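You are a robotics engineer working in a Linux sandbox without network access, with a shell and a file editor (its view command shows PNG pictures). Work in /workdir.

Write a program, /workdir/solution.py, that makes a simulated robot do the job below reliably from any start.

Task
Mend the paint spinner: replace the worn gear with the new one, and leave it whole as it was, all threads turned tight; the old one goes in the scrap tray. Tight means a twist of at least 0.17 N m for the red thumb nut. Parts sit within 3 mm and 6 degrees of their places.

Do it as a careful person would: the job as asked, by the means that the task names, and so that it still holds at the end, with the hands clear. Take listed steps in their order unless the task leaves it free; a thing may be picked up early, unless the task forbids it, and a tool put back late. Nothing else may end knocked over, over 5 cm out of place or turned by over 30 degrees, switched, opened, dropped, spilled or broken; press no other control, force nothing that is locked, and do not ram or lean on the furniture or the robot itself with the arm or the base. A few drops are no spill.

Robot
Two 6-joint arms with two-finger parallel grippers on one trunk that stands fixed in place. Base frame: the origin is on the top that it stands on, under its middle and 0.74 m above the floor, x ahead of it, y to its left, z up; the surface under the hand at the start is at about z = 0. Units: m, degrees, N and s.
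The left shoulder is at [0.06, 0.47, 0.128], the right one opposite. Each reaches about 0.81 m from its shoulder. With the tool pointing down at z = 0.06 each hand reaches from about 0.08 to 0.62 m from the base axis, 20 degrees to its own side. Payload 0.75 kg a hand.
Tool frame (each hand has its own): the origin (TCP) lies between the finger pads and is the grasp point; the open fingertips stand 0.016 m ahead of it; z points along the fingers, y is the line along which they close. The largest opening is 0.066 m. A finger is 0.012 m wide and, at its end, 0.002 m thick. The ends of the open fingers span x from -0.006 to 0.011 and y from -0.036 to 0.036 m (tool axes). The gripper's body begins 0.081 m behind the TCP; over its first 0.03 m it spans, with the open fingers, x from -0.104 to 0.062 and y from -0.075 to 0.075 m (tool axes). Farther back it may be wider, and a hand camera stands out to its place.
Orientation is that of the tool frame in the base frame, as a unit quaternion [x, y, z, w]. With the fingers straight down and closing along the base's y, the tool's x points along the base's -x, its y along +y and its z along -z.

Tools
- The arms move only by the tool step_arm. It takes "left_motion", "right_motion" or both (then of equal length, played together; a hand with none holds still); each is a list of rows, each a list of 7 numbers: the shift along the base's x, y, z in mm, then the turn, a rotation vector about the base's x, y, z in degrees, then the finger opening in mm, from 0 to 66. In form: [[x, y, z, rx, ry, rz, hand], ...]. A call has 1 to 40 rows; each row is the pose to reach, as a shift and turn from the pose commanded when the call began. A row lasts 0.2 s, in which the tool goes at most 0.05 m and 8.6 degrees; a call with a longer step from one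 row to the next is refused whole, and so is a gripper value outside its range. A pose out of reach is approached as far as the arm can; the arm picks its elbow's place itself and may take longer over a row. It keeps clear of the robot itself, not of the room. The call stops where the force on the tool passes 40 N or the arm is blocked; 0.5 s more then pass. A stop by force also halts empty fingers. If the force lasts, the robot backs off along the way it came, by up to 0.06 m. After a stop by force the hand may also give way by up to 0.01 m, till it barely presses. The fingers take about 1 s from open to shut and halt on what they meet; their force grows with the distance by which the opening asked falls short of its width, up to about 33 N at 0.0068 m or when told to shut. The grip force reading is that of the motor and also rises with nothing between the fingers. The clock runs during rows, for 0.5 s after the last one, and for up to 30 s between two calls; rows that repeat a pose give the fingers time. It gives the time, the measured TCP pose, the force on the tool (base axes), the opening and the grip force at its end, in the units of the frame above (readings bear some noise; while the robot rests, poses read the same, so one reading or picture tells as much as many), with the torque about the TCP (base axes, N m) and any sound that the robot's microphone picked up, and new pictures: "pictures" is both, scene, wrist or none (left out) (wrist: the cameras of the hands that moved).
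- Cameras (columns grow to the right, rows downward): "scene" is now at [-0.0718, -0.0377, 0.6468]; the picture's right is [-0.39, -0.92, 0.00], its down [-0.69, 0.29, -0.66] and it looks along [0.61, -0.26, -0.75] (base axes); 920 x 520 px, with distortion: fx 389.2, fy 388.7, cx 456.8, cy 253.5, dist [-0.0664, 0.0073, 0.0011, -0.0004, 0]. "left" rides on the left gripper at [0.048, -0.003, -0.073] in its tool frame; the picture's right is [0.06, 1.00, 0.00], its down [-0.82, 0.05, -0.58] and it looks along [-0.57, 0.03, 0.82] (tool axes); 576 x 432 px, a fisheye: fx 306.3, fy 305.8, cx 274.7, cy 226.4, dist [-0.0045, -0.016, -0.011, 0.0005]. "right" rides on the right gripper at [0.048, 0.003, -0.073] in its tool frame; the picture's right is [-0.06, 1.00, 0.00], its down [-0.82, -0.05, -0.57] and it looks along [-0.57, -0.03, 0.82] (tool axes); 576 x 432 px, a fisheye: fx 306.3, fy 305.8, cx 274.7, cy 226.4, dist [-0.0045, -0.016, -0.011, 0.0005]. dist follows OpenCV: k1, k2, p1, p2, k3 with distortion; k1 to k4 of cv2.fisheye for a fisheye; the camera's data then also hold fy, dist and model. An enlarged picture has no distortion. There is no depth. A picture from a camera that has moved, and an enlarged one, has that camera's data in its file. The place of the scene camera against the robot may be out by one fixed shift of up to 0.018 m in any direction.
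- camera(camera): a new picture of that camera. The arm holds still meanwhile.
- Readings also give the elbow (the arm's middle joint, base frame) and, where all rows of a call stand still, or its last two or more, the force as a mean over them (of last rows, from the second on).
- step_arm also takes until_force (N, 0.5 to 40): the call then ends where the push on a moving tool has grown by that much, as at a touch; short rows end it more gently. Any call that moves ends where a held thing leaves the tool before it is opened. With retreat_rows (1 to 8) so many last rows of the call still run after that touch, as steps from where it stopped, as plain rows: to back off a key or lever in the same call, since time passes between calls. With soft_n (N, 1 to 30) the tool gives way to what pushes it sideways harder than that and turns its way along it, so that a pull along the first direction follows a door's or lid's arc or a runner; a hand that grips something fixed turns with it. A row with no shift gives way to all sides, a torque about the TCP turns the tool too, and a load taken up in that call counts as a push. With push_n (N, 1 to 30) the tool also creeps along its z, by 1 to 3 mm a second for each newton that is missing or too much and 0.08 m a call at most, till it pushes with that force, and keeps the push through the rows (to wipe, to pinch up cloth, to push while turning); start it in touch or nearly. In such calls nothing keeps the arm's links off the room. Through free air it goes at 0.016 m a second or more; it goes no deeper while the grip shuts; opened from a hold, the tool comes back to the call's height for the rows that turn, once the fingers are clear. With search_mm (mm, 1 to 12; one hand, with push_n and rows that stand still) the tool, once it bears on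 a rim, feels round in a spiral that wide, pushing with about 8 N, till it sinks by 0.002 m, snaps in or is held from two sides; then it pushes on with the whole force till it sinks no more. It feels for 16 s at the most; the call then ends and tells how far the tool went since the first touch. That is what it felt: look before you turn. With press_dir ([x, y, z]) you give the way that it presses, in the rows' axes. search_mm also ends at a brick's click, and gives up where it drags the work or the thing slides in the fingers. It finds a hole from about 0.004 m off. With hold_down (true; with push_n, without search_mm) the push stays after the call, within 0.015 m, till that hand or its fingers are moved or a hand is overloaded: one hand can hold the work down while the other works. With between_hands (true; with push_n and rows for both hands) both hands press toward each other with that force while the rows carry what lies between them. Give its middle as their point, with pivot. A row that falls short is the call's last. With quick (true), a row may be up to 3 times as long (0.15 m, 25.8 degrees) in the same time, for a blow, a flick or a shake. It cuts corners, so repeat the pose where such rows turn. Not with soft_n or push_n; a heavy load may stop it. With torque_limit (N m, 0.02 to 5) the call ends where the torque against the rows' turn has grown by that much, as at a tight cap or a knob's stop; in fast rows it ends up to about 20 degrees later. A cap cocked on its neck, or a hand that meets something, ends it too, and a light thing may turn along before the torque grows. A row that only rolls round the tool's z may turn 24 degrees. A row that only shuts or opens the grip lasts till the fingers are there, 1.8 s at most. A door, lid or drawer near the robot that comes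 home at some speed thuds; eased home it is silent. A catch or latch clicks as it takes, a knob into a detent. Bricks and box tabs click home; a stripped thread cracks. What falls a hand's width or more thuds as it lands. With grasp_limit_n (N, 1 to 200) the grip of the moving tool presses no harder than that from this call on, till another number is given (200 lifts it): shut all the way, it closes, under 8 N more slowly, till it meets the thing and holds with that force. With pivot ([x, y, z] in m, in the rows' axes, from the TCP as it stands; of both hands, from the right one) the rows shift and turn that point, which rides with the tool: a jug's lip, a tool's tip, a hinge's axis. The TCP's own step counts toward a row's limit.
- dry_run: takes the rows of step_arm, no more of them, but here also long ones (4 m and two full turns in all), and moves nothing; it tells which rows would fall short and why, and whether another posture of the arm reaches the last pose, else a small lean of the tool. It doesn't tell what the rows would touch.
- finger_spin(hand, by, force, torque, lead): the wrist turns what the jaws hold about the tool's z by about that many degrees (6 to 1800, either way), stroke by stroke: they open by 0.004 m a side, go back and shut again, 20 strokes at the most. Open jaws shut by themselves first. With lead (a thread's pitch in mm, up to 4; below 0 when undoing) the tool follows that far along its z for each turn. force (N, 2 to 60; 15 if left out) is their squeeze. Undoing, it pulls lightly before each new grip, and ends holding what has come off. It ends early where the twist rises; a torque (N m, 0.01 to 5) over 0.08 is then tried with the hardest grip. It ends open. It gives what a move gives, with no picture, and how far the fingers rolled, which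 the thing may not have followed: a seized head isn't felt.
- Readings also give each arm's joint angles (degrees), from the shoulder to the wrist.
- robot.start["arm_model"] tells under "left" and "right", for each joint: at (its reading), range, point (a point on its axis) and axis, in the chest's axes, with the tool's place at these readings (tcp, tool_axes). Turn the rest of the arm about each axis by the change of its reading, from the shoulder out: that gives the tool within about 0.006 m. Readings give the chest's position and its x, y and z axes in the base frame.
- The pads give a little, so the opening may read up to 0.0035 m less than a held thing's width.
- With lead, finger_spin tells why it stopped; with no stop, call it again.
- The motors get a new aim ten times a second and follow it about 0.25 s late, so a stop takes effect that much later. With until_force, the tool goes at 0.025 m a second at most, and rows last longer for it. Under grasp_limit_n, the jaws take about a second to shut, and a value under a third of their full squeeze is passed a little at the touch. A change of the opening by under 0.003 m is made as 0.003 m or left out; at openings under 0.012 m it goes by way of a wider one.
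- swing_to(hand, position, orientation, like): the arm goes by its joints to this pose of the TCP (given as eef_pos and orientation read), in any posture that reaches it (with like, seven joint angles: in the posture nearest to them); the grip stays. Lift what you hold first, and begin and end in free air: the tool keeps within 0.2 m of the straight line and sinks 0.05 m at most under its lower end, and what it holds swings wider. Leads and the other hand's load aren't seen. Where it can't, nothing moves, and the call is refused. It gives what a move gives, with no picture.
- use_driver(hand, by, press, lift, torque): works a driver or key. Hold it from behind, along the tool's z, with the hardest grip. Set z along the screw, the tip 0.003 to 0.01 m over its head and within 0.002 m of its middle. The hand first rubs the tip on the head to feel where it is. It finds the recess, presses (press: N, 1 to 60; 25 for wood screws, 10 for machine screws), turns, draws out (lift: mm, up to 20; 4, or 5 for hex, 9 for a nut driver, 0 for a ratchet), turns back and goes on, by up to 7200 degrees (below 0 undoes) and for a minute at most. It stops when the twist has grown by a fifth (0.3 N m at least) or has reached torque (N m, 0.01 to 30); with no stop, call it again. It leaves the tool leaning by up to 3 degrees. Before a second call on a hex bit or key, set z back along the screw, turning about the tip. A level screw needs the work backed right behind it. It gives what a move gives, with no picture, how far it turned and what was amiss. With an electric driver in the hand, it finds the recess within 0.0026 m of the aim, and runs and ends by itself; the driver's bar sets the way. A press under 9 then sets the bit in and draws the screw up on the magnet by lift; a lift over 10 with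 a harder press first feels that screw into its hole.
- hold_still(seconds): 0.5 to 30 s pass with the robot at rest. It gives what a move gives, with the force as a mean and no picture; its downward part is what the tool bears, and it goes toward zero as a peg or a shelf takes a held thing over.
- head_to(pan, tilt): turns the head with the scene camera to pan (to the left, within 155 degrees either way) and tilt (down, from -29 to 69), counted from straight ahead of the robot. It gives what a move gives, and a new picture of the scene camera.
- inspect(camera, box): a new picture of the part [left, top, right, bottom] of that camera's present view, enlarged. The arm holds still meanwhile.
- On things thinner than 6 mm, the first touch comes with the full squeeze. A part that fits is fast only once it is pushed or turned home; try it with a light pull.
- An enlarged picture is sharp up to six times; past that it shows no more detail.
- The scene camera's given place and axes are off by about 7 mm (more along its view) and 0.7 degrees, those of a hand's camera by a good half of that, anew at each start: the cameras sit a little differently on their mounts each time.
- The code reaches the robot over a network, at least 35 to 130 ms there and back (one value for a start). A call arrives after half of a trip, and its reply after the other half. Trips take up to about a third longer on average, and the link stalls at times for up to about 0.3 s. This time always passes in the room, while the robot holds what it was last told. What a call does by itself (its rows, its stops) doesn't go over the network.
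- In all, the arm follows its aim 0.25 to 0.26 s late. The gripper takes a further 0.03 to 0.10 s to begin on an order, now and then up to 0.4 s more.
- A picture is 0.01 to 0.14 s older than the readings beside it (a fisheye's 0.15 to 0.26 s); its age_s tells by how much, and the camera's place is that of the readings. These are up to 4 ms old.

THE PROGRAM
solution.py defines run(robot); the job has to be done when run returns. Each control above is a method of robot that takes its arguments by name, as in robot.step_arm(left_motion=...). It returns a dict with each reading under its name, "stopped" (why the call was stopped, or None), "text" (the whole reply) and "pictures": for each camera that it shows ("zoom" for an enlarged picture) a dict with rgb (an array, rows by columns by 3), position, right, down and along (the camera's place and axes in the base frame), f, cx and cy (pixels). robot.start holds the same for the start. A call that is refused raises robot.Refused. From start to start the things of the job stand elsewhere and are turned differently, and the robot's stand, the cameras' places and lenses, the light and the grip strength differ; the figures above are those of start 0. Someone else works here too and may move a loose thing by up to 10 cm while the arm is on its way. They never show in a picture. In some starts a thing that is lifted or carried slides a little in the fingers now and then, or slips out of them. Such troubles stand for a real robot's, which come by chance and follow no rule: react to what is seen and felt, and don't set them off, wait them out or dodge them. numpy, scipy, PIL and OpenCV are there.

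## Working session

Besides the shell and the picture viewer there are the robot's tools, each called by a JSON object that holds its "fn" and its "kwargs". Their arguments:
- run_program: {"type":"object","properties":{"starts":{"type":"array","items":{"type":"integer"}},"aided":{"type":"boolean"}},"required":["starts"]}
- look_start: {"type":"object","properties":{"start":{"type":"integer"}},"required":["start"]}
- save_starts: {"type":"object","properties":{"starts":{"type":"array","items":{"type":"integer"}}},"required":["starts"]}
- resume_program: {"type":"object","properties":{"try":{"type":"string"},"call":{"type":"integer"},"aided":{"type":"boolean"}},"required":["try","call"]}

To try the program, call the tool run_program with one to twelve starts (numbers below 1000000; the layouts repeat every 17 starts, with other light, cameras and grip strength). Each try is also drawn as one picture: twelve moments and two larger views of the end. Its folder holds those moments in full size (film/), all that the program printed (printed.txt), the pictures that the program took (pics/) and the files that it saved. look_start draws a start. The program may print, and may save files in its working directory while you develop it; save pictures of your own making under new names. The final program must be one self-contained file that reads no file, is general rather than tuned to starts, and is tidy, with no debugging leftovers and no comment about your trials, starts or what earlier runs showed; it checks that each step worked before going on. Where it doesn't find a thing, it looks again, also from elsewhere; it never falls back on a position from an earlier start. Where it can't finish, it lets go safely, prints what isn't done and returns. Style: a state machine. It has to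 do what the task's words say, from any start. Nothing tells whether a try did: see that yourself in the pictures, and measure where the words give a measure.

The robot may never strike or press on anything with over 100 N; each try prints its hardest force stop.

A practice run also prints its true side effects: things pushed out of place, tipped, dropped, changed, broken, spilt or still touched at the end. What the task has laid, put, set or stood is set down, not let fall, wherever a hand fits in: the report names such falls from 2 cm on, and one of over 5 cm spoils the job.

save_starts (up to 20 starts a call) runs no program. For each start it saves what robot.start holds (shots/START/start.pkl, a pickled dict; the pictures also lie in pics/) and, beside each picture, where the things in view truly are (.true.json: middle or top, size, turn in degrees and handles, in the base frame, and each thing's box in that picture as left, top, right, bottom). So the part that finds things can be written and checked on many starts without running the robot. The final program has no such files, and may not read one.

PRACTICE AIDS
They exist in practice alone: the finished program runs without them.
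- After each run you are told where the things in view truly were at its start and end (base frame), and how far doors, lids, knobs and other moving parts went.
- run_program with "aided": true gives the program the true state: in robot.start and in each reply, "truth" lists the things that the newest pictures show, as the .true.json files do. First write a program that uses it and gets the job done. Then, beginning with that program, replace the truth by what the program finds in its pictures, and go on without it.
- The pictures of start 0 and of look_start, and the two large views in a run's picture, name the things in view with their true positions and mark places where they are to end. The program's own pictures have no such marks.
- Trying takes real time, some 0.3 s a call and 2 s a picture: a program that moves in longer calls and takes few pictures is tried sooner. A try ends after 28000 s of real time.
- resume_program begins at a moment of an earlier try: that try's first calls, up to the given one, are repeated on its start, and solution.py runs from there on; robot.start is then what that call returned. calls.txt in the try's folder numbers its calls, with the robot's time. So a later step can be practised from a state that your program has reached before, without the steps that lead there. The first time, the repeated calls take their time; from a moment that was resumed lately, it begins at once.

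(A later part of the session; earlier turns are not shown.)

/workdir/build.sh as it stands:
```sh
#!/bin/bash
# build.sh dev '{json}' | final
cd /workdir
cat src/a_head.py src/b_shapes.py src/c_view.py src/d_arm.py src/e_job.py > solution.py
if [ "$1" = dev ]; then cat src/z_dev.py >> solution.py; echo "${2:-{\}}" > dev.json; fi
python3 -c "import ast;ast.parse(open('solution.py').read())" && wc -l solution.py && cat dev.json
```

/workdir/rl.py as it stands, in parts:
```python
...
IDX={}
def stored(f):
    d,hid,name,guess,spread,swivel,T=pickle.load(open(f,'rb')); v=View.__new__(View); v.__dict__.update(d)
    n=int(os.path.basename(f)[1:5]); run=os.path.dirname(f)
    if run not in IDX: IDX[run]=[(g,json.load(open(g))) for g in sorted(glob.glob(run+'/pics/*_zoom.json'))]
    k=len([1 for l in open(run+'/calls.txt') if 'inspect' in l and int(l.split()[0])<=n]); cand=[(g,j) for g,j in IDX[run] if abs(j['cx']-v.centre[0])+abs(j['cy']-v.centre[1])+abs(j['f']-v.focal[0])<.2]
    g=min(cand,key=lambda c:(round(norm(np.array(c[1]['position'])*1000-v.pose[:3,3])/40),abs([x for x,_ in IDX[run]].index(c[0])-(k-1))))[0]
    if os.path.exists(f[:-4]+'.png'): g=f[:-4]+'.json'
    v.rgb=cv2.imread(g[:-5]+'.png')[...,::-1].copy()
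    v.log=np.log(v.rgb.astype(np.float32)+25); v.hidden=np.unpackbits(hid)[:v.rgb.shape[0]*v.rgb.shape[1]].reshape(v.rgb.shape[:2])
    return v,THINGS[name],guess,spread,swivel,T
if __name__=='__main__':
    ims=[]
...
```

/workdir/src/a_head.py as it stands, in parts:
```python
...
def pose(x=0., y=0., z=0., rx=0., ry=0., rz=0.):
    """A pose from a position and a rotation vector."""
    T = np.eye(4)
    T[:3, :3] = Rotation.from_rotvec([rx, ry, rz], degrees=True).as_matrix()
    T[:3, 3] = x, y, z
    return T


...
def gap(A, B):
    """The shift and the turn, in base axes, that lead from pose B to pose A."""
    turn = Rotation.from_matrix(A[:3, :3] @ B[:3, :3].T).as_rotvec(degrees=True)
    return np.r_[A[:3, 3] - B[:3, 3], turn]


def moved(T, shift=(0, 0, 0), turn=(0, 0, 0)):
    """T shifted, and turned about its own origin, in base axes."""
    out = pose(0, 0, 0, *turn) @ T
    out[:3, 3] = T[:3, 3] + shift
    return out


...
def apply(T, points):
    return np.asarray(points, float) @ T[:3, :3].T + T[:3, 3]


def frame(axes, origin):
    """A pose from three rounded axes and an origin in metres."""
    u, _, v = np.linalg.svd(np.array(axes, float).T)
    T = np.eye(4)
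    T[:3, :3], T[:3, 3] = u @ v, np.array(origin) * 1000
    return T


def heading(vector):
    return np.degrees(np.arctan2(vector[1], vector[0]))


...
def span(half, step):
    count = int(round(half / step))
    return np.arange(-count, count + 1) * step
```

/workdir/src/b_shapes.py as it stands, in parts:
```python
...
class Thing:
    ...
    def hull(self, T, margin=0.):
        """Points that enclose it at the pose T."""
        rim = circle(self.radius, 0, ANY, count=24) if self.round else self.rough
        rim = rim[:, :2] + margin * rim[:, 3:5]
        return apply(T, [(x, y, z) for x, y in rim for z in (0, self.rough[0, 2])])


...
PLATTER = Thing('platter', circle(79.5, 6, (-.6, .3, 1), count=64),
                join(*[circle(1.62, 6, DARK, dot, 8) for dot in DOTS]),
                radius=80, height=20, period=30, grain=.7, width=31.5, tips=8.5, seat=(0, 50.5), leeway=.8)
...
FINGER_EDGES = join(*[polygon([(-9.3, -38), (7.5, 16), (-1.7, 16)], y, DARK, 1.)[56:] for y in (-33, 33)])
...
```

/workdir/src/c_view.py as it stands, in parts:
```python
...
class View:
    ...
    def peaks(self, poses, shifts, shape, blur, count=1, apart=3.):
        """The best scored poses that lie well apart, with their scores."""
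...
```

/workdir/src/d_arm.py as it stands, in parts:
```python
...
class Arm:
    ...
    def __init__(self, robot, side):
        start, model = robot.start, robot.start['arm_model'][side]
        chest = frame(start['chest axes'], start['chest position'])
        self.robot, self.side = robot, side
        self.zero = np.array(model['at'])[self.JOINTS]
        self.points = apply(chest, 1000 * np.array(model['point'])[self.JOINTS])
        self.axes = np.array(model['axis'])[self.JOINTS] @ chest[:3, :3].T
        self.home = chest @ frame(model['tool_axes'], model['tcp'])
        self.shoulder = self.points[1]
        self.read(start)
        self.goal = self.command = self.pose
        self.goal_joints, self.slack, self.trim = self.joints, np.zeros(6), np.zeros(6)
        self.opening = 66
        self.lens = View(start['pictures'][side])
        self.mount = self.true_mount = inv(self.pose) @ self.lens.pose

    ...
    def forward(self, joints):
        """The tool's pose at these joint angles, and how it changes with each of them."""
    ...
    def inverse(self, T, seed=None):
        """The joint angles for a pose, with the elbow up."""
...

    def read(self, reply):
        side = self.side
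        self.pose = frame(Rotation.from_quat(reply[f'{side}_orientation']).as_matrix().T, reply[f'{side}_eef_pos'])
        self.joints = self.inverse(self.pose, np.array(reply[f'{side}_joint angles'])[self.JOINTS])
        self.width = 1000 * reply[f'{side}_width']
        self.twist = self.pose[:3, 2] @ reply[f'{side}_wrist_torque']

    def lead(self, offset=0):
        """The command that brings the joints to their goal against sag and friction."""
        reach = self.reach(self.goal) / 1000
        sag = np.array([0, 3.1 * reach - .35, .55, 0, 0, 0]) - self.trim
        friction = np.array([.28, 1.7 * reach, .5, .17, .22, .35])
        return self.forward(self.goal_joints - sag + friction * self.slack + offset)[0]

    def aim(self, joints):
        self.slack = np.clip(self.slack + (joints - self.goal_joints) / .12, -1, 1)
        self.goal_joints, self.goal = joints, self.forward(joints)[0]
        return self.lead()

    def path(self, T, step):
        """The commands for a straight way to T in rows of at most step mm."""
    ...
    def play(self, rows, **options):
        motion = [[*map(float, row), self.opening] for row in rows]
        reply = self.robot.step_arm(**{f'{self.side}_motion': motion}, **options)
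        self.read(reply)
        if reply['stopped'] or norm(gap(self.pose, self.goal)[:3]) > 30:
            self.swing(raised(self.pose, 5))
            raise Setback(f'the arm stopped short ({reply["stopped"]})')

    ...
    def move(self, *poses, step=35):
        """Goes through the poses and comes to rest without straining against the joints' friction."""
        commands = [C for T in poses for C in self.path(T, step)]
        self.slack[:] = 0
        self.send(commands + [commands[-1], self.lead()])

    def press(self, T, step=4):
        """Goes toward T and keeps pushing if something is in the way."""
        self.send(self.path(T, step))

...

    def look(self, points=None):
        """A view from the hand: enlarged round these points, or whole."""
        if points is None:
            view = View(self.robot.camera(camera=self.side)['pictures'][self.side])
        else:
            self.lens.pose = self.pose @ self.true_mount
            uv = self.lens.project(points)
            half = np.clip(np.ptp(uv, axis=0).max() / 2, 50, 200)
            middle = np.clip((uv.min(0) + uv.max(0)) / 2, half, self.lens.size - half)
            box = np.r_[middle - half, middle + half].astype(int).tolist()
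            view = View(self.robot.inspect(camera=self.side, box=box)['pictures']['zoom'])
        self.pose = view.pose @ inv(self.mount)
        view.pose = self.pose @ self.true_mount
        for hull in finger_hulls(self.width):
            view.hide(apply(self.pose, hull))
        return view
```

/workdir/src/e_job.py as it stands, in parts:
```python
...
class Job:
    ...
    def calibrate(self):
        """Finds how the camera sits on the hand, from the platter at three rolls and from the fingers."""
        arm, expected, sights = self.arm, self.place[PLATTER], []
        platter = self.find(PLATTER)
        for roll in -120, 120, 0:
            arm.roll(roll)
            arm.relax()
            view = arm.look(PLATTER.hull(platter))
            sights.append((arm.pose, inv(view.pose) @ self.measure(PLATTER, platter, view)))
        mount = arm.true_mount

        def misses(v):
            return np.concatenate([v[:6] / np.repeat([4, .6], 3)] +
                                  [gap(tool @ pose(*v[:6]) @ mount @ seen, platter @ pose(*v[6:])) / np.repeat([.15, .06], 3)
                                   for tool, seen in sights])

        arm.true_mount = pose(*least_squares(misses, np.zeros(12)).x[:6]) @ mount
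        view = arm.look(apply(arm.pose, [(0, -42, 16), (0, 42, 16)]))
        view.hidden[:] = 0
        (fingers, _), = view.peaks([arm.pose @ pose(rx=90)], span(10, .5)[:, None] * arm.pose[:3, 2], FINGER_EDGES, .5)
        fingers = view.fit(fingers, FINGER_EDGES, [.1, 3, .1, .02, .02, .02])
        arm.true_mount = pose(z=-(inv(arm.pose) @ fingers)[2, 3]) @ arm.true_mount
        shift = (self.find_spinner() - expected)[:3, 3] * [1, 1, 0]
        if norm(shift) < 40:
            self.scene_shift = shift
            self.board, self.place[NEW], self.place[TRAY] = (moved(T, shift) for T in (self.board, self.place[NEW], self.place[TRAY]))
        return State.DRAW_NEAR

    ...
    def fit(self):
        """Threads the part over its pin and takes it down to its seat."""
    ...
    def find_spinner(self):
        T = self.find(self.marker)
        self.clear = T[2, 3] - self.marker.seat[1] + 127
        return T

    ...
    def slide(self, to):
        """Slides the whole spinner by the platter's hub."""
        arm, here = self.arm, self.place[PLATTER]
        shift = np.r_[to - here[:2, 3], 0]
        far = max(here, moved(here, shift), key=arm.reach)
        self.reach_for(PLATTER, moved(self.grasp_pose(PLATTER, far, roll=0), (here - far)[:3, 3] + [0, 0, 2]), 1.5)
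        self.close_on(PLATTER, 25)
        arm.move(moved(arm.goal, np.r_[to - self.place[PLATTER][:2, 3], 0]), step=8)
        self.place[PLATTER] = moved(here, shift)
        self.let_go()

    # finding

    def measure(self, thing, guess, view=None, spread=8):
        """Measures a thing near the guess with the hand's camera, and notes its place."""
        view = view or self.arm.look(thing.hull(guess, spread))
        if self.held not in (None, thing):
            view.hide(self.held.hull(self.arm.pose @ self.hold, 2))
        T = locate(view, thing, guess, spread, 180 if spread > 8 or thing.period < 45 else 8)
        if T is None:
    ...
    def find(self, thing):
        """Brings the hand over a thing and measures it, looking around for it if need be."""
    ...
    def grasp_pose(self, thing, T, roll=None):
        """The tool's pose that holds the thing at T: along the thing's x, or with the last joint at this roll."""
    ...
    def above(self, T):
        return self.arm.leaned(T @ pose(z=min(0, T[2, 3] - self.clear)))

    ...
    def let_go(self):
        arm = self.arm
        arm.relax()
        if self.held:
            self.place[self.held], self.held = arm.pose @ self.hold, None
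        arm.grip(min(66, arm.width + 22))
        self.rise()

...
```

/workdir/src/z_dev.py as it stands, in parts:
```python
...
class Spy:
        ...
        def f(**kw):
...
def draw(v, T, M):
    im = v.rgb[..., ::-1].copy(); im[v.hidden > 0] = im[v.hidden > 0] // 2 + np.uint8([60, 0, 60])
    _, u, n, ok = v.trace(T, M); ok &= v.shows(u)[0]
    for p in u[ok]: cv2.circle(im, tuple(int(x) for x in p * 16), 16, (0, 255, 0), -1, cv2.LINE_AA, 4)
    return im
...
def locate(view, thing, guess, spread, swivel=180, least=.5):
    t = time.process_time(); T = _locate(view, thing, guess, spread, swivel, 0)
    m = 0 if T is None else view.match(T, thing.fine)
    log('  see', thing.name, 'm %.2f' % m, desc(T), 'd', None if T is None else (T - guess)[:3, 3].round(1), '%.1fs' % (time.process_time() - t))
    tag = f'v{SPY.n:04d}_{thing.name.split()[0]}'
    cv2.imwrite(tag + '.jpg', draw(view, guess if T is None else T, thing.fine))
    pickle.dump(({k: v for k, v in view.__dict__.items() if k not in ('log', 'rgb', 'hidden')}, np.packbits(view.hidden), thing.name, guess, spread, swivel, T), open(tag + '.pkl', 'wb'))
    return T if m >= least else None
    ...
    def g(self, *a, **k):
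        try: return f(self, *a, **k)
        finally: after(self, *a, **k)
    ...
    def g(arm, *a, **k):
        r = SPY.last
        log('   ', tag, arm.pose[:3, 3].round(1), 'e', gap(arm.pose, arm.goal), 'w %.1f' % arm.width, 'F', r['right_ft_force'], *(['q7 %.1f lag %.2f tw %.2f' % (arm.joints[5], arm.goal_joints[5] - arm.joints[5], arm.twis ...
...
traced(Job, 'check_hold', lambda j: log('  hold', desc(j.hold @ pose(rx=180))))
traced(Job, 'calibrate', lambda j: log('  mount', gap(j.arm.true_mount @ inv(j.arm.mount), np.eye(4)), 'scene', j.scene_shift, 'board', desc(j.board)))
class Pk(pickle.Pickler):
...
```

View /workdir/view/s.png

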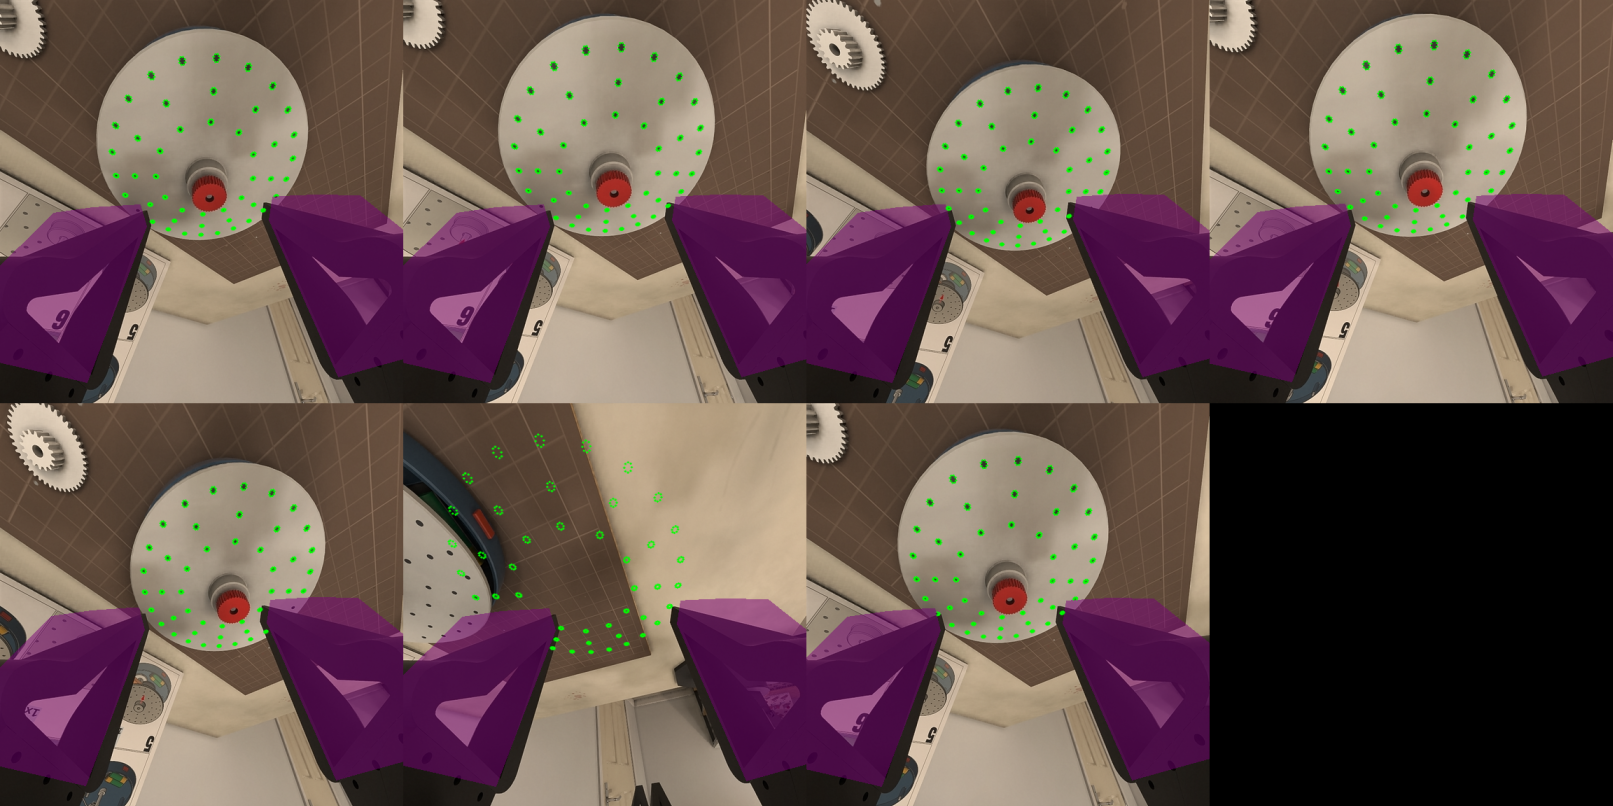

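```bash
cd /workdir; python3 - <<'E'
p='src/d_arm.py'; s=open(p).read()
s=s.replace('''        self.read(start)
        self.goal = self.command = self.pose
''','''        self.offset = np.zeros(6)       # how far the joints truly stand from their readings
        self.read(start)
        self.goal = self.command = self.pose
''')
s=s.replace('''        side = self.side
        self.pose = frame(Rotation.from_quat(reply[f'{side}_orientation']).as_matrix().T, reply[f'{side}_eef_pos'])
        self.joints = self.inverse(self.pose, np.array(reply[f'{side}_joint angles'])[self.JOINTS])
''','''        side = self.side
        self.note(frame(Rotation.from_quat(reply[f'{side}_orientation']).as_matrix().T, reply[f'{side}_eef_pos']),
                  np.array(reply[f'{side}_joint angles'])[self.JOINTS])
''')
s=s.replace('''    def read(self, reply):''','''    def note(self, reading, seed):
        self.joints = self.inverse(reading, seed) + self.offset
        self.pose = self.forward(self.joints)[0]

    def read(self, reply):''')
s=s.replace("def lead(self, offset=0):","def lead(self, shake=0):").replace("self.goal_joints - sag + friction * self.slack + offset)","self.goal_joints - self.offset - sag + friction * self.slack + shake)")
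s=s.replace("norm(gap(self.pose, self.goal)[:3]) > 30:","norm(gap(self.pose, self.command)[:3]) > 60:")
s=s.replace("        self.pose = view.pose @ inv(self.mount)\n","        self.note(view.pose @ inv(self.mount), self.joints)\n")
s=s.replace('''    def look(self, points=None):''','''    def calibrate(self, sights):
        """Fits the wrist's offsets and the camera's mount to sights of one level thing: (joints, pose in the camera)."""
        def places(v):
            return [self.forward(joints + np.r_[0, 0, 0, v[:3]])[0] @ pose(*v[3:9]) @ self.true_mount @ seen
                    for joints, seen in sights]

        def misses(v):
            level = pose(*v[9:12], rz=v[12])
            return np.concatenate([v[:9] / [2, 2, 3, 5, 5, .1, .6, .6, .6],
                                   *[gap(T, level) / np.repeat([.15, .06], 3) for T in places(v)]])

        first = places(np.zeros(9))[0]
        best = least_squares(misses, np.r_[np.zeros(9), first[:3, 3], heading(first[:3, 0])]).x
        self.true_mount = pose(*best[3:9]) @ self.true_mount
        self.offset[3:] += best[:3]
        self.aim(self.joints + np.r_[0, 0, 0, best[:3]])
        view = self.look(apply(self.pose, [(0, -46, 16), (0, 46, 16)]))
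        view.hidden[:] = 0
        (fingers, _), = view.peaks([self.pose @ pose(rx=90)], span(20, .5)[:, None] * self.pose[:3, 2], FINGER_EDGES, .5)
        fingers = inv(self.pose) @ view.fit(fingers, FINGER_EDGES, [.1, 3, .1, .02, .02, .02])
        self.true_mount = pose(z=-fingers[2, 3]) @ self.true_mount

    def look(self, points=None):''')
open(p,'w').write(s)
p='src/e_job.py'; s=open(p).read()
a=s.index("        arm, expected, sights ="); b=s.index("        shift = (self.find_spinner()")
s=s[:a]+'''        arm, expected, sights = self.arm, self.place[PLATTER], []
        over = self.above(self.grasp_pose(PLATTER, self.find(PLATTER), roll=0))
        for roll, side in (-120, 0), (120, 0), (0, 45), (0, -45):
            arm.roll(roll)
            arm.move(over @ pose(abs(side) / 2, side, rz=roll))
            view = arm.look(PLATTER.hull(self.place[PLATTER], 15))
            sights.append((arm.joints, inv(view.pose) @ self.measure(PLATTER, self.place[PLATTER], view, spread=25)))
        arm.move(over)
        arm.calibrate(sights)
'''+s[b:]
s=s.replace('"""Finds how the camera sits on the hand, from the platter at three rolls and from the fingers."""','"""Finds how the hand and its camera truly stand, from several views of the platter."""')
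a=s.index("        arm.move(moved(arm.goal, np.r_[to - self.place"); b=s.index("    # finding")
s=s[:a]+'''        self.hold = inv(arm.pose) @ self.place[PLATTER]
        for _ in range(5):
            left = to - (arm.pose @ self.hold)[:2, 3]
            if norm(left) < 5:
                break
            arm.press(moved(arm.goal, [*left, 0]), step=8)
        self.place[PLATTER] = arm.pose @ self.hold
        self.let_go()

'''+s[b:]
s=s.replace("[0, 0, 2]), 1.5)","[0, 0, 2]), 2.5)")
open(p,'w').write(s)
p='src/z_dev.py'; s=open(p).read()
s=s.replace("cv2.imwrite(tag + '.jpg', draw(view, guess if T is None else T, thing.fine))","cv2.imwrite(tag + '.png', view.rgb[..., ::-1])")
s=s.replace("'scene', j.scene_shift","'offset', j.arm.offset[3:], 'scene', j.scene_shift")
open(p,'w').write(s)
p='rl.py'; s=open(p).read()
s=s.replace("    if run not in IDX:","    if os.path.exists(f[:-4]+'.png'): g=f[:-4]+'.json'\n    else: g=oldpic(run,n,v)\n    v.rgb=cv2.imread(g[:-5]+'.png')[...,::-1].copy()\n#CUT\n    if run not in IDX:")
a=s.index("#CUT"); b=s.index("    v.log=")
s=s[:a]+s[b:]
open(p,'w').write(s)
E
./build.sh dev '{}'
```

```text
1061 solution.py
{}
```

{"fn": "run_program", "kwargs": {"starts": [0,7]}}

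```text
start 0: the program ran to its end; ended at 543 s after 266 calls; force stops 0; side effects: spinner gear is still touched; picture: runs/018_start0/film.png
truly, at the start (base frame, m): paint spinner base middle [0.298, -0.077, 0.049], turned -97.0 degrees; new gear middle [0.44, -0.135, 0.019], turned -151.0 degrees; grey platter middle [0.298, -0.077, 0.068], turned -97.0 degrees; red thumb nut middle [0.298, -0.077, 0.085], turned -97.0 degrees; spinner scrap top [0.303, -0.295, 0.012], turned -70.0 degrees; scrap tray middle [0.303, -0.295, 0.021], turned -70.0 degrees; brown work board middle [0.35, -0.132, 0.004], turned -90.0 degrees; leaflet middle [0.627, -0.014, 0.133], turned -92.0 degrees
truly, at the end (base frame, m): paint spinner base middle [0.298, -0.077, 0.049], turned -97.0 degrees; new gear middle [0.3, -0.082, 0.118], turned 177.0 degrees; black gear middle [0.417, -0.22, 0.016], turned -97.0 degrees; orange gear bridge middle [0.388, -0.427, 0.013], turned -97.0 degrees; grey platter middle [0.099, -0.2, 0.01], turned -97.0 degrees; red thumb nut middle [0.157, -0.078, 0.007], turned -23.0 degrees; worn gear middle [0.301, -0.295, 0.023], turned -147.0 degrees; spinner scrap top [0.304, -0.295, 0.012], turned -70.0 degrees; brown work board middle [0.35, -0.132, 0.004], turned -90.0 degrees; scrap tray middle [0.304, -0.295, 0.021], turned -70.0 degrees; leaflet middle [0.627, -0.014, 0.133], turned -92.0 degrees
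.7] tilt [15.8  0.4] yaw -143.3
FIT: the new gear is not where it should be
[250 482s]     move [ 297.3 -112.5  129.9] e [ 0.98 -3.29 -4.   -0.99  0.29 -0.12] w 13.8 F [-0.8, 0.7, -1.8]
[250 482s] STATE FIT new gear real 1715
[252 488s]     move [301.5 -76.4 128.7] e [ 1.44 -2.43 -5.29 -1.11  0.27 -0.26] w 13.8 F [2.8, 6.0, 1.4]
[253 488s]   see spinner m 0.70 [300.1 -76.4   6.8] tilt [-0.1 -0.5] yaw -152.4 d [ 0.3 -0.4 -0.1] 8.3s
[254 488s]   see new gear m 0.28 [300.6 -79.5 103.6] tilt [-1.8 19.3] yaw 45.1 d [ 0.1  3.2 -3.4] 0.9s
[254 488s]   hold [ 6.1  0.2 21.7] tilt [15.8  0.4] yaw -143.3
FIT: the new gear is not where it should be
[254 488s] STATE FIT new gear real 1767
[255 501s]     move [302.9 -79.2 129.3] e [ 0.71 -2.96 -4.56 -1.01  0.25 -0.28] w 13.7 F [0.0, -0.6, -0.4]
[256 501s]   see spinner m 0.80 [300.2 -76.6   6.8] tilt [-0.2 -0.1] yaw -96.6 d [ 0.  -0.2 -0. ] 8.5s
[257 501s]   see new gear m 0.29 [302.  -81.6 104.2] tilt [12.6 16.6] yaw -6.5 d [ 4.9  0.5 -3.5] 0.9s
[257 501s]   hold [ 6.1  0.2 21.7] tilt [15.8  0.4] yaw -143.3
FIT: the new gear is not where it should be
[257 501s] STATE FIT new gear real 1811
[258 513s]     move [301.8 -78.4 128. ] e [ 1.86 -4.14 -5.84 -1.3   0.17 -0.59] w 13.7 F [0.2, -0.1, -0.9]
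[259 513s]   see spinner m 0.71 [300.1 -76.3   6.8] tilt [-0.1 -0.3] yaw -96.5 d [-0.1  0.3 -0. ] 7.6s
[260 513s]   see new gear m 0.25 [300.4 -80.9 104.2] tilt [10.1 19.4] yaw 44.6 d [-0.6  3.4 -2.3] 0.8s
[260 513s]   hold [ 6.1  0.2 21.7] tilt [15.8  0.4] yaw -143.3
FIT: the new gear is not where it should be
[260 513s] STATE FIT new gear real 1854
[261 523s]     move [300.8 -77.  128.4] e [ 0.66 -2.49 -5.42 -0.88  0.32 -0.08] w 13.7 F [3.5, 5.8, -0.2]
[262 523s]   see spinner m 0.70 [300.1 -76.5   6.9] tilt [-0.1 -0.6] yaw -160.6 d [ 0.  -0.2  0.1] 7.8s
[263 523s]   see new gear m 0.28 [299.8 -81.  104.1] tilt [ 8.5 20.4] yaw 43.2 d [ 0.2  2.  -2.6] 0.9s
[263 523s]   hold [ 6.1  0.2 21.7] tilt [15.8  0.4] yaw -143.3
FIT: the new gear is not where it should be
[263 523s] STATE FIT new gear real 1893
[264 535s]     move [303.4 -80.9 129. ] e [ 1.13 -4.05 -4.91 -1.03  0.21 -0.31] w 13.7 F [-0.1, -0.4, -1.8]
[265 535s]   see spinner m 0.83 [300.2 -76.9   6.7] tilt [-0.3 -0.2] yaw 83.5 d [ 0.1 -0.4 -0.1] 7.6s
[266 535s]   see new gear m 0.31 [301.6 -81.4 104.4] tilt [15.6 10.6] yaw -20.2 d [ 4.   1.4 -3.1] 0.9s
[266 535s]   hold [ 6.1  0.2 21.7] tilt [15.8  0.4] yaw -143.3
FIT: the new gear is not where it should be
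Not done: FIT

start 7: the program ran to its end; ended at 597 s after 321 calls; force stops 0; side effects: spinner gear is still touched; picture: runs/018_start7/film.png
truly, at the start (base frame, m): paint spinner base middle [0.361, 0.034, 0.049], turned -102.0 degrees; new gear middle [0.402, -0.108, 0.019], turned -93.0 degrees; grey platter middle [0.361, 0.034, 0.068], turned -102.0 degrees; red thumb nut middle [0.361, 0.034, 0.085], turned -102.0 degrees; spinner scrap top [0.273, -0.184, 0.012], turned 11.0 degrees; scrap tray middle [0.273, -0.184, 0.021], turned 11.0 degrees; brown work board middle [0.337, -0.05, 0.004], turned -92.0 degrees; leaflet middle [0.631, -0.05, 0.133], turned -90.0 degrees
truly, at the end (base frame, m): paint spinner base middle [0.279, -0.014, 0.049], turned -108.0 degrees; new gear middle [0.278, -0.015, 0.124], turned -85.0 degrees; black gear middle [0.121, -0.153, 0.008], turned -108.0 degrees; orange gear bridge middle [0.379, -0.328, 0.013], turned -108.0 degrees; grey platter middle [0.296, -0.538, 0.01], turned -108.0 degrees; red thumb nut middle [0.144, -0.074, 0.007], turned -66.0 degrees; worn gear middle [0.273, -0.182, 0.023], turned -130.0 degrees; spinner scrap top [0.273, -0.183, 0.012], turned 11.0 degrees; brown work board middle [0.337, -0.05, 0.004], turned -91.0 degrees; scrap tray middle [0.273, -0.183, 0.021], turned 11.0 degrees; leaflet middle [0.631, -0.05, 0.133], turned -90.0 degrees
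 1.8 -0.5 23.5] tilt [-0.3 -0.5] yaw -127.8
FIT: the new gear is not where it should be
[306 545s]     move [265.8 -39.2 133.6] e [ 0.54  0.12  0.35  0.12 -0.02  0.1 ] w 13.7 F [2.1, 5.1, 0.3]
[306 545s] STATE FIT new gear real 1825
[307 550s]     move [274.3  -4.7 131.6] e [ 0.35 -0.84 -1.63 -0.22  0.02 -0.21] w 13.7 F [1.6, 4.2, 0.7]
[308 550s]   see spinner m 0.81 [273.7  -5.9   6.2] tilt [-0.2 -0.1] yaw -106.7 d [ 0.2 -0.  -0. ] 7.2s
[309 550s]   see new gear m 0.46 [271.9 -10.1 113.8] tilt [3.9 7.7] yaw 21.7 d [-1.9 -3.3  5.7] 0.9s
[309 550s]   hold [ 1.8 -0.5 23.5] tilt [-0.3 -0.5] yaw -127.8
FIT: the new gear is not where it should be
[309 550s] STATE FIT new gear real 1869
[310 560s]     move [274.1  -4.8 132. ] e [ 0.14 -1.05 -1.21 -0.17  0.11 -0.3 ] w 13.7 F [-1.8, -3.5, -2.2]
[311 560s]   see spinner m 0.81 [273.6  -6.    6.2] tilt [-0.2 -0.1] yaw -106.7 d [-0.1 -0.1  0. ] 7.3s
[312 560s]   see new gear m 0.45 [271.7  -9.8 114.7] tilt [3.9 7.4] yaw 22.0 d [-1.9 -3.   6.1] 0.9s
[312 560s]   hold [ 1.8 -0.5 23.5] tilt [-0.3 -0.5] yaw -127.8
FIT: the new gear is not where it should be
[312 560s] STATE FIT new gear real 1905
[313 569s]     move [274.3  -4.3 132.8] e [ 0.38 -0.53 -0.41 -0.08 -0.02 -0.18] w 13.7 F [-1.2, -1.7, 0.0]
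[314 569s]   see spinner m 0.80 [273.3  -6.    6. ] tilt [-0.2 -0.1] yaw -106.7 d [-0.3  0.  -0.1] 7.7s
[315 569s]   see new gear m 0.44 [272.1  -9.5 115.5] tilt [2.8 6.2] yaw 21.7 d [-1.4 -3.1  6.2] 0.9s
[315 569s]   hold [ 1.8 -0.5 23.5] tilt [-0.3 -0.5] yaw -127.8
FIT: the new gear is not where it should be
[315 569s] STATE FIT new gear real 1942
[316 580s]     move [273.9  -4.6 132.3] e [ 0.25 -0.74 -0.76 -0.2   0.06 -0.18] w 13.7 F [-1.4, -2.6, -1.5]
[317 580s]   see spinner m 0.81 [273.5  -7.6   6.1] tilt [-0.2  0.2] yaw -106.7 d [ 0.2 -1.7  0. ] 7.4s
[318 580s]   see new gear m 0.43 [271.6 -10.  115.5] tilt [3.  6.2] yaw 21.9 d [-1.6 -2.8  6.7] 1.0s
[318 580s]   hold [ 1.8 -0.5 23.5] tilt [-0.3 -0.5] yaw -127.8
FIT: the new gear is not where it should be
[318 580s] STATE FIT new gear real 1978
[319 589s]     move [274.   -4.8 133.1] e [ 0.27  0.06  0.06 -0.08 -0.04 -0.17] w 13.7 F [-0.1, 0.4, -0.8]
[320 589s]   see spinner m 0.82 [272.6  -6.7   6.2] tilt [-0.  0.] yaw -106.7 d [-0.8  1.   0.1] 7.5s
[321 589s]   see new gear m 0.42 [271.6 -10.3 116.1] tilt [2.9 6.4] yaw 21.8 d [-1.7 -2.9  6.4] 0.9s
[321 589s]   hold [ 1.8 -0.5 23.5] tilt [-0.3 -0.5] yaw -127.8
FIT: the new gear is not where it should be
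Not done: FIT
```

```bash
cd /workdir; grep -v "move\|settle\|press" runs/018_start0/printed.txt | cut -c1-150 | sed -n '1,125p'
```

```text
[0 0s] STATE SURVEY red nut real 0
[3 4s] STATE CALIBRATE red nut real 14
[6 16s]   see platter m 0.99 [297.  -77.1  57.9] tilt [0.4 0.7] yaw -9.6 d [-8.   5.4 -0.1] 0.5s
[7 17s]     roll [302.3 -83.8 135.1] e [-0.2  -1.3   0.1  -0.23  0.    0.24] w 66.0 F [-2.9, -6.8, -3.4] q7 -120.2 lag 0.24 tw -0.08
[9 18s]   see platter m 1.00 [297.1 -77.6  58.1] tilt [0.4 0.8] yaw -9.6 d [ 0.1 -0.4  0.1] 0.5s
[10 22s]     roll [299.1 -73.1 134.8] e [ 0.24  0.92 -0.19  0.06 -0.17  0.73] w 66.0 F [0.5, 1.1, -0.2] q7 119.4 lag 0.62 tw -0.08
[12 23s]   see platter m 1.00 [295.4 -77.9  57.9] tilt [ 0.4 -0.1] yaw -9.6 d [-1.7 -0.3 -0.1] 0.5s
[13 25s]     roll [298.6 -73.9 134.9] e [-0.26  0.12 -0.09 -0.03 -0.06 -0.78] w 66.0 F [0.2, 1.1, 0.3] q7 0.9 lag -0.85 tw 0.11
[15 27s]   see platter m 1.00 [296.3 -82.2  57. ] tilt [1.  0.5] yaw -9.6 d [ 0.9 -4.4 -0.9] 0.5s
[16 28s]     roll [248.3 -69.5 134.6] e [-0.41  0.53 -0.72 -0.17  0.1  -0.21] w 66.0 F [1.2, 0.6, -0.7] q7 0.3 lag -0.27 tw 0.08
[18 30s]   see platter m 0.99 [298.6 -77.   58.8] tilt [1.2 0.2] yaw -9.6 d [2.3 5.2 1.8] 0.4s
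[22 37s]   see platter m 0.99 [299.6 -76.   57.3] tilt [ 0.  -0.1] yaw -6.4 d [ 1.   1.1 -1.5] 0.5s
[22 37s]   mount [-0.38  1.13  0.52  0.43 -0.26 -0.12] offset [-0.4  -0.64 -3.  ] scene [-5.43  6.52 -0.  ] board [ 350.6 -131.5    0. ] tilt [0. 0.] 
[22 37s] STATE DRAW_NEAR red nut real 84
[24 38s]   see platter m 1.00 [299.5 -76.3  57.4] tilt [ 0. -0.] yaw -6.4 d [-0.  -0.3  0.1] 0.5s
[24 38s] STATE UNSCREW red nut real 90
[26 40s]   see platter m 1.00 [299.5 -76.3  57.4] tilt [ 0. -0.] yaw -6.4 d [-0.  0. -0.] 0.6s
[30 54s]   see red nut m 0.94 [299.6 -76.6  77.8] tilt [-0.  -0.1] yaw -123.2 d [ 0.1 -0.3  0.5] 0.4s
[33 61s]   see red nut m 0.95 [299.  -77.9  77.8] tilt [0.2 0.2] yaw -123.2 d [-0.6 -1.3  0. ] 0.4s
[37 64s]   see platter m 1.00 [299.8 -76.6  57.4] tilt [-0.  0.] yaw -6.4 d [ 0.3 -0.3  0.1] 0.3s
[38 64s]   see red nut m 0.95 [299.9 -76.5  77.7] tilt [ 0. -0.] yaw -123.2 d [ 0.9  1.4 -0.1] 0.3s
[39 67s]     grip [299.9 -76.9  97. ] e [-0.2  0.   0.1  0.   0.  -0. ] w 23.8 F [0.1, -0.4, 0.5] q7 161.7 lag -0.02 tw 0.02
[40 70s]     roll [300.  -77.   97.8] e [-0.1  -0.1   0.01  0.06  0.1  -0.59] w 23.8 F [-1.5, -2.2, 0.5] q7 -159.5 lag -0.51 tw 0.08
[41 71s]     grip [300.  -77.1  97.9] e [-0.1  -0.2   0.11  0.06  0.1  -0.33] w 33.8 F [-0.4, -0.5, -1.6] q7 -159.7 lag -0.25 tw 0.07
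[42 74s]     roll [300.5 -76.5  98.1] e [ 0.4   0.4   0.32  0.22 -0.12  0.63] w 33.8 F [1.4, 1.7, -0.7] q7 159.3 lag 0.66 tw 0.00
[43 74s]   see platter m 1.00 [299.9 -76.8  57.4] tilt [-0.  0.] yaw -7.9 d [ 0.1 -0.2  0. ] 0.4s
[44 74s]   see red nut m 0.95 [299.9 -76.6  78.5] tilt [-0.1 -0.1] yaw -121.6 d [ 0.1 -0.1  0.8] 0.4s
[45 77s]     grip [300.  -76.4  98.2] e [-0.1   0.51  0.42  0.06 -0.09  0.06] w 23.2 F [-0.5, 0.7, -0.3] q7 160.0 lag -0.02 tw -0.01
[46 80s]     roll [300.3 -76.6  98.8] e [ 0.2   0.3   0.13  0.1  -0.01 -0.59] w 23.2 F [-1.1, 0.3, -3.1] q7 -159.4 lag -0.56 tw 0.05
[47 81s]     grip [300.3 -76.6  98.9] e [ 0.2   0.3   0.22  0.09 -0.01 -0.12] w 34.2 F [0.4, 0.1, -1.4] q7 -159.9 lag -0.09 tw 0.00
[48 85s]     roll [300.  -77.1  99.2] e [-0.1  -0.2   0.52 -0.01 -0.01  0.95] w 34.2 F [-0.5, -2.7, -1.7] q7 159.0 lag 0.95 tw -0.04
[49 85s]   see platter m 1.00 [299.7 -77.   57.7] tilt [0. 0.] yaw -7.3 d [-0.2 -0.1  0.2] 0.4s
[50 85s]   see red nut m 0.95 [300.  -76.5  79.7] tilt [-0.  -0.1] yaw -121.0 d [0.  0.1 1.2] 0.4s
[51 87s]     grip [300.2 -77.4  99.6] e [ 0.11 -0.5   0.92  0.08  0.07  0.06] w 22.6 F [2.0, 2.7, 3.9] q7 159.8 lag 0.17 tw -0.08
[52 90s]     roll [299.7 -77.2 100.6] e [-0.39 -0.3   1.03  0.03  0.21 -0.73] w 22.5 F [1.8, 3.1, 0.6] q7 -159.4 lag -0.62 tw 0.07
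[53 91s]     grip [299.6 -77.4 100.7] e [-0.49 -0.5   1.13  0.02  0.2  -0.12] w 34.5 F [-0.9, -0.1, -2.1] q7 -160.0 lag -0.01 tw 0.06
[54 95s]     roll [300.5 -76.9 100.8] e [ 0.41  0.01  1.24  0.06 -0.1   0.7 ] w 34.5 F [1.1, 1.3, -0.1] q7 159.3 lag 0.71 tw -0.03
[55 95s]   see platter m 1.00 [300.1 -77.1  57.5] tilt [-0.1  0. ] yaw -8.8 d [ 0.3 -0.1 -0.2] 0.3s
[56 95s]   see red nut m 0.96 [299.7 -76.7  80.3] tilt [-0.  -0.1] yaw -119.2 d [-0.2 -0.1  0.6] 0.3s
[57 97s]     grip [300.  -76.7 100.9] e [-0.09  0.21  1.34  0.06 -0.09  0.06] w 22.3 F [-0.9, 0.4, 0.6] q7 160.0 lag -0.00 tw 0.03
[58 100s]     roll [300.3 -76.8 101.7] e [ 0.21  0.11  1.25 -0.01 -0.05 -0.59] w 22.3 F [-0.8, -1.2, 0.2] q7 -159.4 lag -0.61 tw 0.10
[59 102s]     grip [300.3 -76.8 101.8] e [ 0.21  0.1   1.35  0.09 -0.01 -0.23] w 34.3 F [1.0, 0.8, -0.8] q7 -159.8 lag -0.19 tw 0.06
[60 105s]     roll [300.5 -77.1 101.9] e [ 0.41 -0.19  1.44 -0.01 -0.01  0.7 ] w 34.3 F [0.9, 0.6, -0.3] q7 159.2 lag 0.75 tw -0.07
[61 105s]   see platter m 0.99 [299.9 -76.8  57.5] tilt [-0.1 -0. ] yaw -8.1 d [-0.1  0.3  0. ] 0.3s
[62 105s]   see red nut m 0.96 [299.7 -76.7  81.3] tilt [-0. -0.] yaw -120.3 d [-0. -0.  1.] 0.3s
[63 107s]     grip [300.  -77.  101.9] e [-0.09 -0.09  1.44 -0.01 -0.    0.06] w 22.6 F [-0.6, 0.1, 0.3] q7 159.9 lag 0.05 tw 0.02
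[64 111s]     roll [299.9 -76.8 102.7] e [-0.19  0.11  1.35  0.06  0.1  -0.59] w 22.5 F [-1.7, -0.2, -1.4] q7 -159.5 lag -0.54 tw 0.08
[65 112s]     grip [299.9 -76.8 102.7] e [-0.19  0.11  1.35  0.06  0.09 -0.23] w 34.5 F [0.3, 0.5, -0.3] q7 -159.8 lag -0.18 tw 0.04
[66 115s]     roll [300.3 -77.  102.9] e [ 0.21 -0.09  1.56 -0.01 -0.01  0.63] w 34.5 F [-0.9, -0.8, -0.8] q7 159.3 lag 0.65 tw -0.04
[67 115s]   see platter m 0.99 [299.9 -76.8  57.5] tilt [-0.  0.] yaw -8.5 d [-0.1 -0.   0. ] 0.4s
[68 115s]   see red nut m 0.98 [300.  -76.7  82.2] tilt [ 0.  -0.1] yaw -122.6 d [0.2 0.  1. ] 0.3s
[69 117s]     grip [299.9 -76.8 103. ] e [-0.19  0.11  1.66 -0.01 -0.    0.05] w 22.9 F [-2.0, -3.8, -0.9] q7 160.0 lag 0.02 tw -0.04
[70 121s]     roll [300.8 -76.2 104. ] e [ 0.71  0.71  1.78  0.24 -0.09 -0.37] w 22.3 F [0.0, 1.0, -0.9] q7 -159.7 lag -0.31 tw 0.09
[71 122s]     grip [300.8 -76.2 104. ] e [ 0.71  0.71  1.78  0.24 -0.09 -0.23] w 34.3 F [0.9, 1.3, -0.9] q7 -159.8 lag -0.17 tw 0.00
[72 125s]     roll [301.  -76.7 104.2] e [ 0.91  0.21  1.98  0.13 -0.19  0.79] w 34.3 F [1.8, 2.4, 0.6] q7 159.2 lag 0.81 tw -0.06
[73 125s]   see platter m 0.99 [300.  -76.9  57.5] tilt [-0.1  0.1] yaw -8.3 d [ 0.1 -0.1 -0.1] 0.4s
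[74 125s]   see red nut m 0.96 [299.7 -76.6  83.1] tilt [ 0.  -0.1] yaw -127.8 d [-0.3  0.   0.8] 0.3s
[75 127s]     grip [300.2 -76.4 103.9] e [ 0.11  0.51  1.68  0.22 -0.12  0.05] w 22.8 F [2.2, 4.7, 0.3] q7 159.9 lag 0.04 tw 0.03
[76 131s]     roll [300.3 -76.7 105.1] e [ 0.21  0.21  1.99  0.24 -0.09 -0.59] w 22.5 F [-2.2, -3.0, -2.1] q7 -159.4 lag -0.55 tw 0.02
[77 132s]     grip [300.2 -76.9 105.2] e [ 0.11  0.01  2.08  0.09 -0.02 -0.23] w 33.4 F [-0.7, -0.2, -0.5] q7 -159.8 lag -0.20 tw 0.08
[78 134s]     roll [300.2 -77.2 105.4] e [ 0.11 -0.29  2.28  0.09  0.02  0.8 ] w 33.4 F [-1.1, -1.9, -1.0] q7 -0.9 lag 0.87 tw -0.04
[79 135s] STATE PICK red nut real 523
[81 140s]   see platter m 1.00 [299.3 -76.1  57.6] tilt [ 0.  -0.1] yaw -6.5 d [-0.7  0.8  0.1] 0.6s
[83 145s]   see red nut m 0.90 [299.5 -77.4  83.9] tilt [0.1 0.3] yaw -121.5 d [ 0.1 -1.3  6.2] 0.4s
[86 150s]   see red nut m 0.97 [299.8 -77.1  83.7] tilt [ 0. -0.] yaw -121.7 d [ 0.3  0.3 -0.2] 0.3s
[90 155s]     grip [300.7 -76.4 101.4] e [-0.5   1.    0.2   0.16 -0.05  0.1 ] w 23.8 F [2.0, 3.7, 0.0] q7 0.2 lag 0.01 tw 0.04
[92 158s]   see red nut m 0.90 [300.3 -77.4 118.2] tilt [-0.2  0.1] yaw -119.6 d [ 0.2 -0.1  0.1] 0.3s
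[92 158s]   hold [ 0.8  0.2 17.6] tilt [-0.1  0.1] yaw -1.9
[92 158s] STATE PARK red nut real 583
[94 160s]   see red nut m 0.86 [160.  -77.8 118.4] tilt [-0.4 -0.6] yaw -119.5 d [0.3 0.5 0. ] 0.3s
[94 160s]   hold [ 0.7  0.1 17.8] tilt [-0.3  0. ] yaw -2.0
[101 167s]     grip [160.  -76.2  17.3] e [ 0.19  0.7   0.71  0.21 -0.15  0.  ] w 45.7 F [0.9, 1.8, -1.5] q7 16.8 lag -0.11 tw 0.00
[103 170s]   see red nut m 0.97 [158.6 -77.1  -0. ] tilt [-0.3  0.3] yaw -119.0 d [-0.5  0.7  0.6] 0.3s
[103 170s] STATE PICK platter real 620
[105 175s]   see platter m 1.00 [299.4 -76.6  57.5] tilt [0.  0.1] yaw -6.5 d [ 0.1 -0.5 -0.1] 0.5s
[107 180s]   see platter m 0.99 [299.8 -76.1  56.9] tilt [-0.1 -0.1] yaw -126.5 d [ 0.4  0.5 -0.6] 0.6s
[110 185s]   see platter m 0.99 [300.  -76.7  57.6] tilt [-0.1 -0. ] yaw -126.5 d [ 0.2 -0.5  0.7] 0.4s
[112 188s]   see platter m 0.99 [299.5 -77.2  57.6] tilt [0.  0.1] yaw -126.5 d [-0.6 -0.6  0. ] 0.4s
[116 194s]     grip [301.8 -74.8  81.4] e [-0.4  -0.6  -0.21 -0.05  0.1  -0.  ] w 31.6 F [0.8, 1.3, 0.2] q7 5.3 lag 0.04 tw -0.01
[118 197s]   see platter m 0.97 [300.  -77.  110.1] tilt [-0.1 -0.1] yaw -126.5 d [ 0.7  1.  -0.3] 0.4s
[118 197s]   hold [ 2.4  0.1 24. ] tilt [0.1 0.1] yaw -0.1
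[118 197s] STATE PARK platter real 694
[120 200s]   see platter m 0.97 [ 100.2 -199.6  109.9] tilt [ 0.  -0.1] yaw -126.4 d [-0.1  0.3  0.1] 0.4s
[120 200s]   hold [ 2.4  0.1 24.1] tilt [0.1 0.1] yaw -0.1
[127 207s]     grip [ 102.8 -198.2   23. ] e [ 0.3   0.1   0.21  0.15 -0.05  0.  ] w 53.6 F [-0.2, -1.4, -1.6] q7 27.7 lag 0.01 tw 0.01
[129 209s]   see platter m 1.00 [ 100.8 -199.6   -0.1] tilt [-0.1  0. ] yaw -126.3 d [-0.5  0.   0.9] 0.4s
[129 209s] STATE PICK bridge real 733
[131 212s]   see spinner m 0.75 [300.  -76.3   6.9] tilt [-0.1 -0.2] yaw -96.5 d [ 0.6  1.  -0.3] 8.6s
[133 223s]   see bridge m 0.76 [299.8 -76.6  48. ] tilt [-0.3  0.4] yaw -96.5 d [-0.2 -0.2  0.6] 11.1s
[136 239s]   see bridge m 0.76 [300.4 -76.5  47.9] tilt [-0.5  0.2] yaw -96.6 d [ 0.6  0.1 -0. ] 0.2s
[138 242s]   see bridge m 0.79 [300.4 -76.5  47.7] tilt [-1.   0.3] yaw -96.6 d [ 0.1 -0.  -0.2] 0.3s
[141 246s]     grip [300.  -74.7  64.9] e [ 0.3  -0.6   0.6  -0.25 -0.06 -0.  ] w 27.6 F [-1.0, -2.9, -0.3] q7 -24.0 lag -0.07 tw -0.06
[143 250s]   see bridge m 0.92 [298.7 -76.2 117.4] tilt [-0.2  0.2] yaw -96.4 d [-0.8 -0.7  0.5] 0.2s
[143 250s]   hold [ 2.4  0.1 17. ] tilt [-0.2 -0. ] yaw -0.0
[143 250s] STATE PARK bridge real 867
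[145 254s]   see bridge m 0.90 [ 392.  -426.9  118. ] tilt [ 0.3 -0.5] yaw -96.3 d [-0.2  0.3  0.2] 0.2s
[145 254s]   hold [ 2.5  0.2 17.1] tilt [-0.5  0.3] yaw -0.1
[152 261s]     grip [ 391.  -425.1   25.4] e [ 0.   0.1  0.3  0.  -0.  -0. ] w 49.6 F [0.9, 0.2, -1.0] q7 -75.3 lag -0.02 tw 0.00
[154 263s]   see bridge m 0.86 [ 390.7 -426.7    9.3] tilt [-0.8  0.1] yaw -96.3 d [-0.   1.1  1. ] 0.2s
[154 263s] STATE PICK black gear real 923
[156 267s]   see spinner m 0.81 [299.8 -76.2   6.8] tilt [-0.  -0.3] yaw -96.5 d [-0.2  0.1 -0.1] 8.3s
[158 276s]   see black gear m 0.76 [299.7 -76.2  31.3] tilt [-0.1  0.1] yaw -94.2 d [-0.1  0.1  0.3] 0.5s
[161 282s]   see black gear m 0.74 [300.3 -76.1  31.3] tilt [-0.  -0.1] yaw -94.2 d [ 0.5  0.1 -0. ] 0.4s
[163 285s]   see black gear m 0.74 [300.  -76.4  31.5] tilt [ 0. -0.] yaw -94.2 d [-0.3 -0.3  0.3] 0.9s
[166 290s]     grip [300.8 -73.3  53.6] e [-0.1  -0.1  -0.2  -0.16  0.01 -0.  ] w 19.1 F [0.7, 0.9, 0.0] q7 -26.8 lag -0.07 tw 0.03
[168 294s]   see black gear m 0.75 [300.6 -75.2 110.8] tilt [ 0.  -0.3] yaw -94.7 d [ 0.5 -0.3 -0.2] 0.3s
[168 294s]   hold [ 3.7  0.1 22.3] tilt [0.1 0.2] yaw 0.3
[168 294s] STATE PARK black gear real 1018
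[170 297s]   see black gear m 0.90 [ 419.8 -221.3  111.6] tilt [0.  0.3] yaw -94.9 d [0.6 0.7 0.2] 0.4s
[170 297s]   hold [ 3.8  0.1 22.2] tilt [0.3 0.2] yaw 0.2
[177 304s]     grip [ 419.9 -217.3   29.4] e [ 0.   -0.2   0.1  -0.08  0.09 -0.  ] w 41.1 F [-0.5, -0.2, -2.2] q7 -50.4 lag 0.01 tw 0.01
[179 306s]   see black gear m 0.93 [ 418.7 -220.9    8.3] tilt [0.1 0.1] yaw -94.9 d [-0.9 -0.3  1.3] 0.4s
[179 306s] STATE PICK worn gear real 1071
[181 309s]   see spinner m 0.81 [299.9 -76.1   6.9] tilt [-0.1 -0.2] yaw -96.5 d [0.1 0.1 0.1] 8.6s
[183 319s]   see worn gear m 0.73 [ 295.6 -110.6   25.8] tilt [-0.3 -0.1] yaw -93.7 d [-0.5 -0.7  1.7] 0.5s
[186 324s]   see worn gear m 0.78 [ 295.9 -110.3   24.9] tilt [-0.  -0.2] yaw -93.7 d [ 0.3  0.4 -0.9] 0.4s
[189 329s]     grip [ 296.6 -107.9   49.6] e [-0.2   0.01 -0.2  -0.09 -0.08  0.16] w 14.4 F [1.7, 3.4, -0.5] q7 -28.9 lag 0.03 tw -0.06
[191 333s]   see worn gear m 0.92 [ 295.6 -111.7  108.6] tilt [-0.4  0.4] yaw -94.0 d [ 0.8 -0.4 -0. ] 0.4s
[191 333s]   hold [ 3.3  0.2 24.8] tilt [0.3 0.1] yaw 0.1
[191 333s] STATE SCRAP worn gear real 1149
[193 336s]   see scrap tray m 0.86 [ 304.7 -294.8   10.7] tilt [ 0.  -0.3] yaw 20.5 d [ 0.1 -7.3  2.7] 5.1s
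[195 343s]   see worn gear m 0.89 [ 302.7 -294.3  107.1] tilt [-0.1  0. ] yaw -143.5 d [-0.1  0.2  0. ] 0.3s
[195 343s]   hold [ 3.3  0.2 24.7] tilt [0.1 0.1] yaw 0.2
[203 351s]     grip [ 305.8 -292.9   36.4] e [-0.1 -0.1  0.  -0.   0.   0. ] w 36.4 F [1.2, 2.2, 0.7] q7 -0.6 lag 0.00 tw 0.07
[205 353s]   see worn gear m 0.85 [ 303.  -293.6   13.3] tilt [ 0.  -0.1] yaw -143.6 d [-0.4  1.   1.7] 0.3s
```

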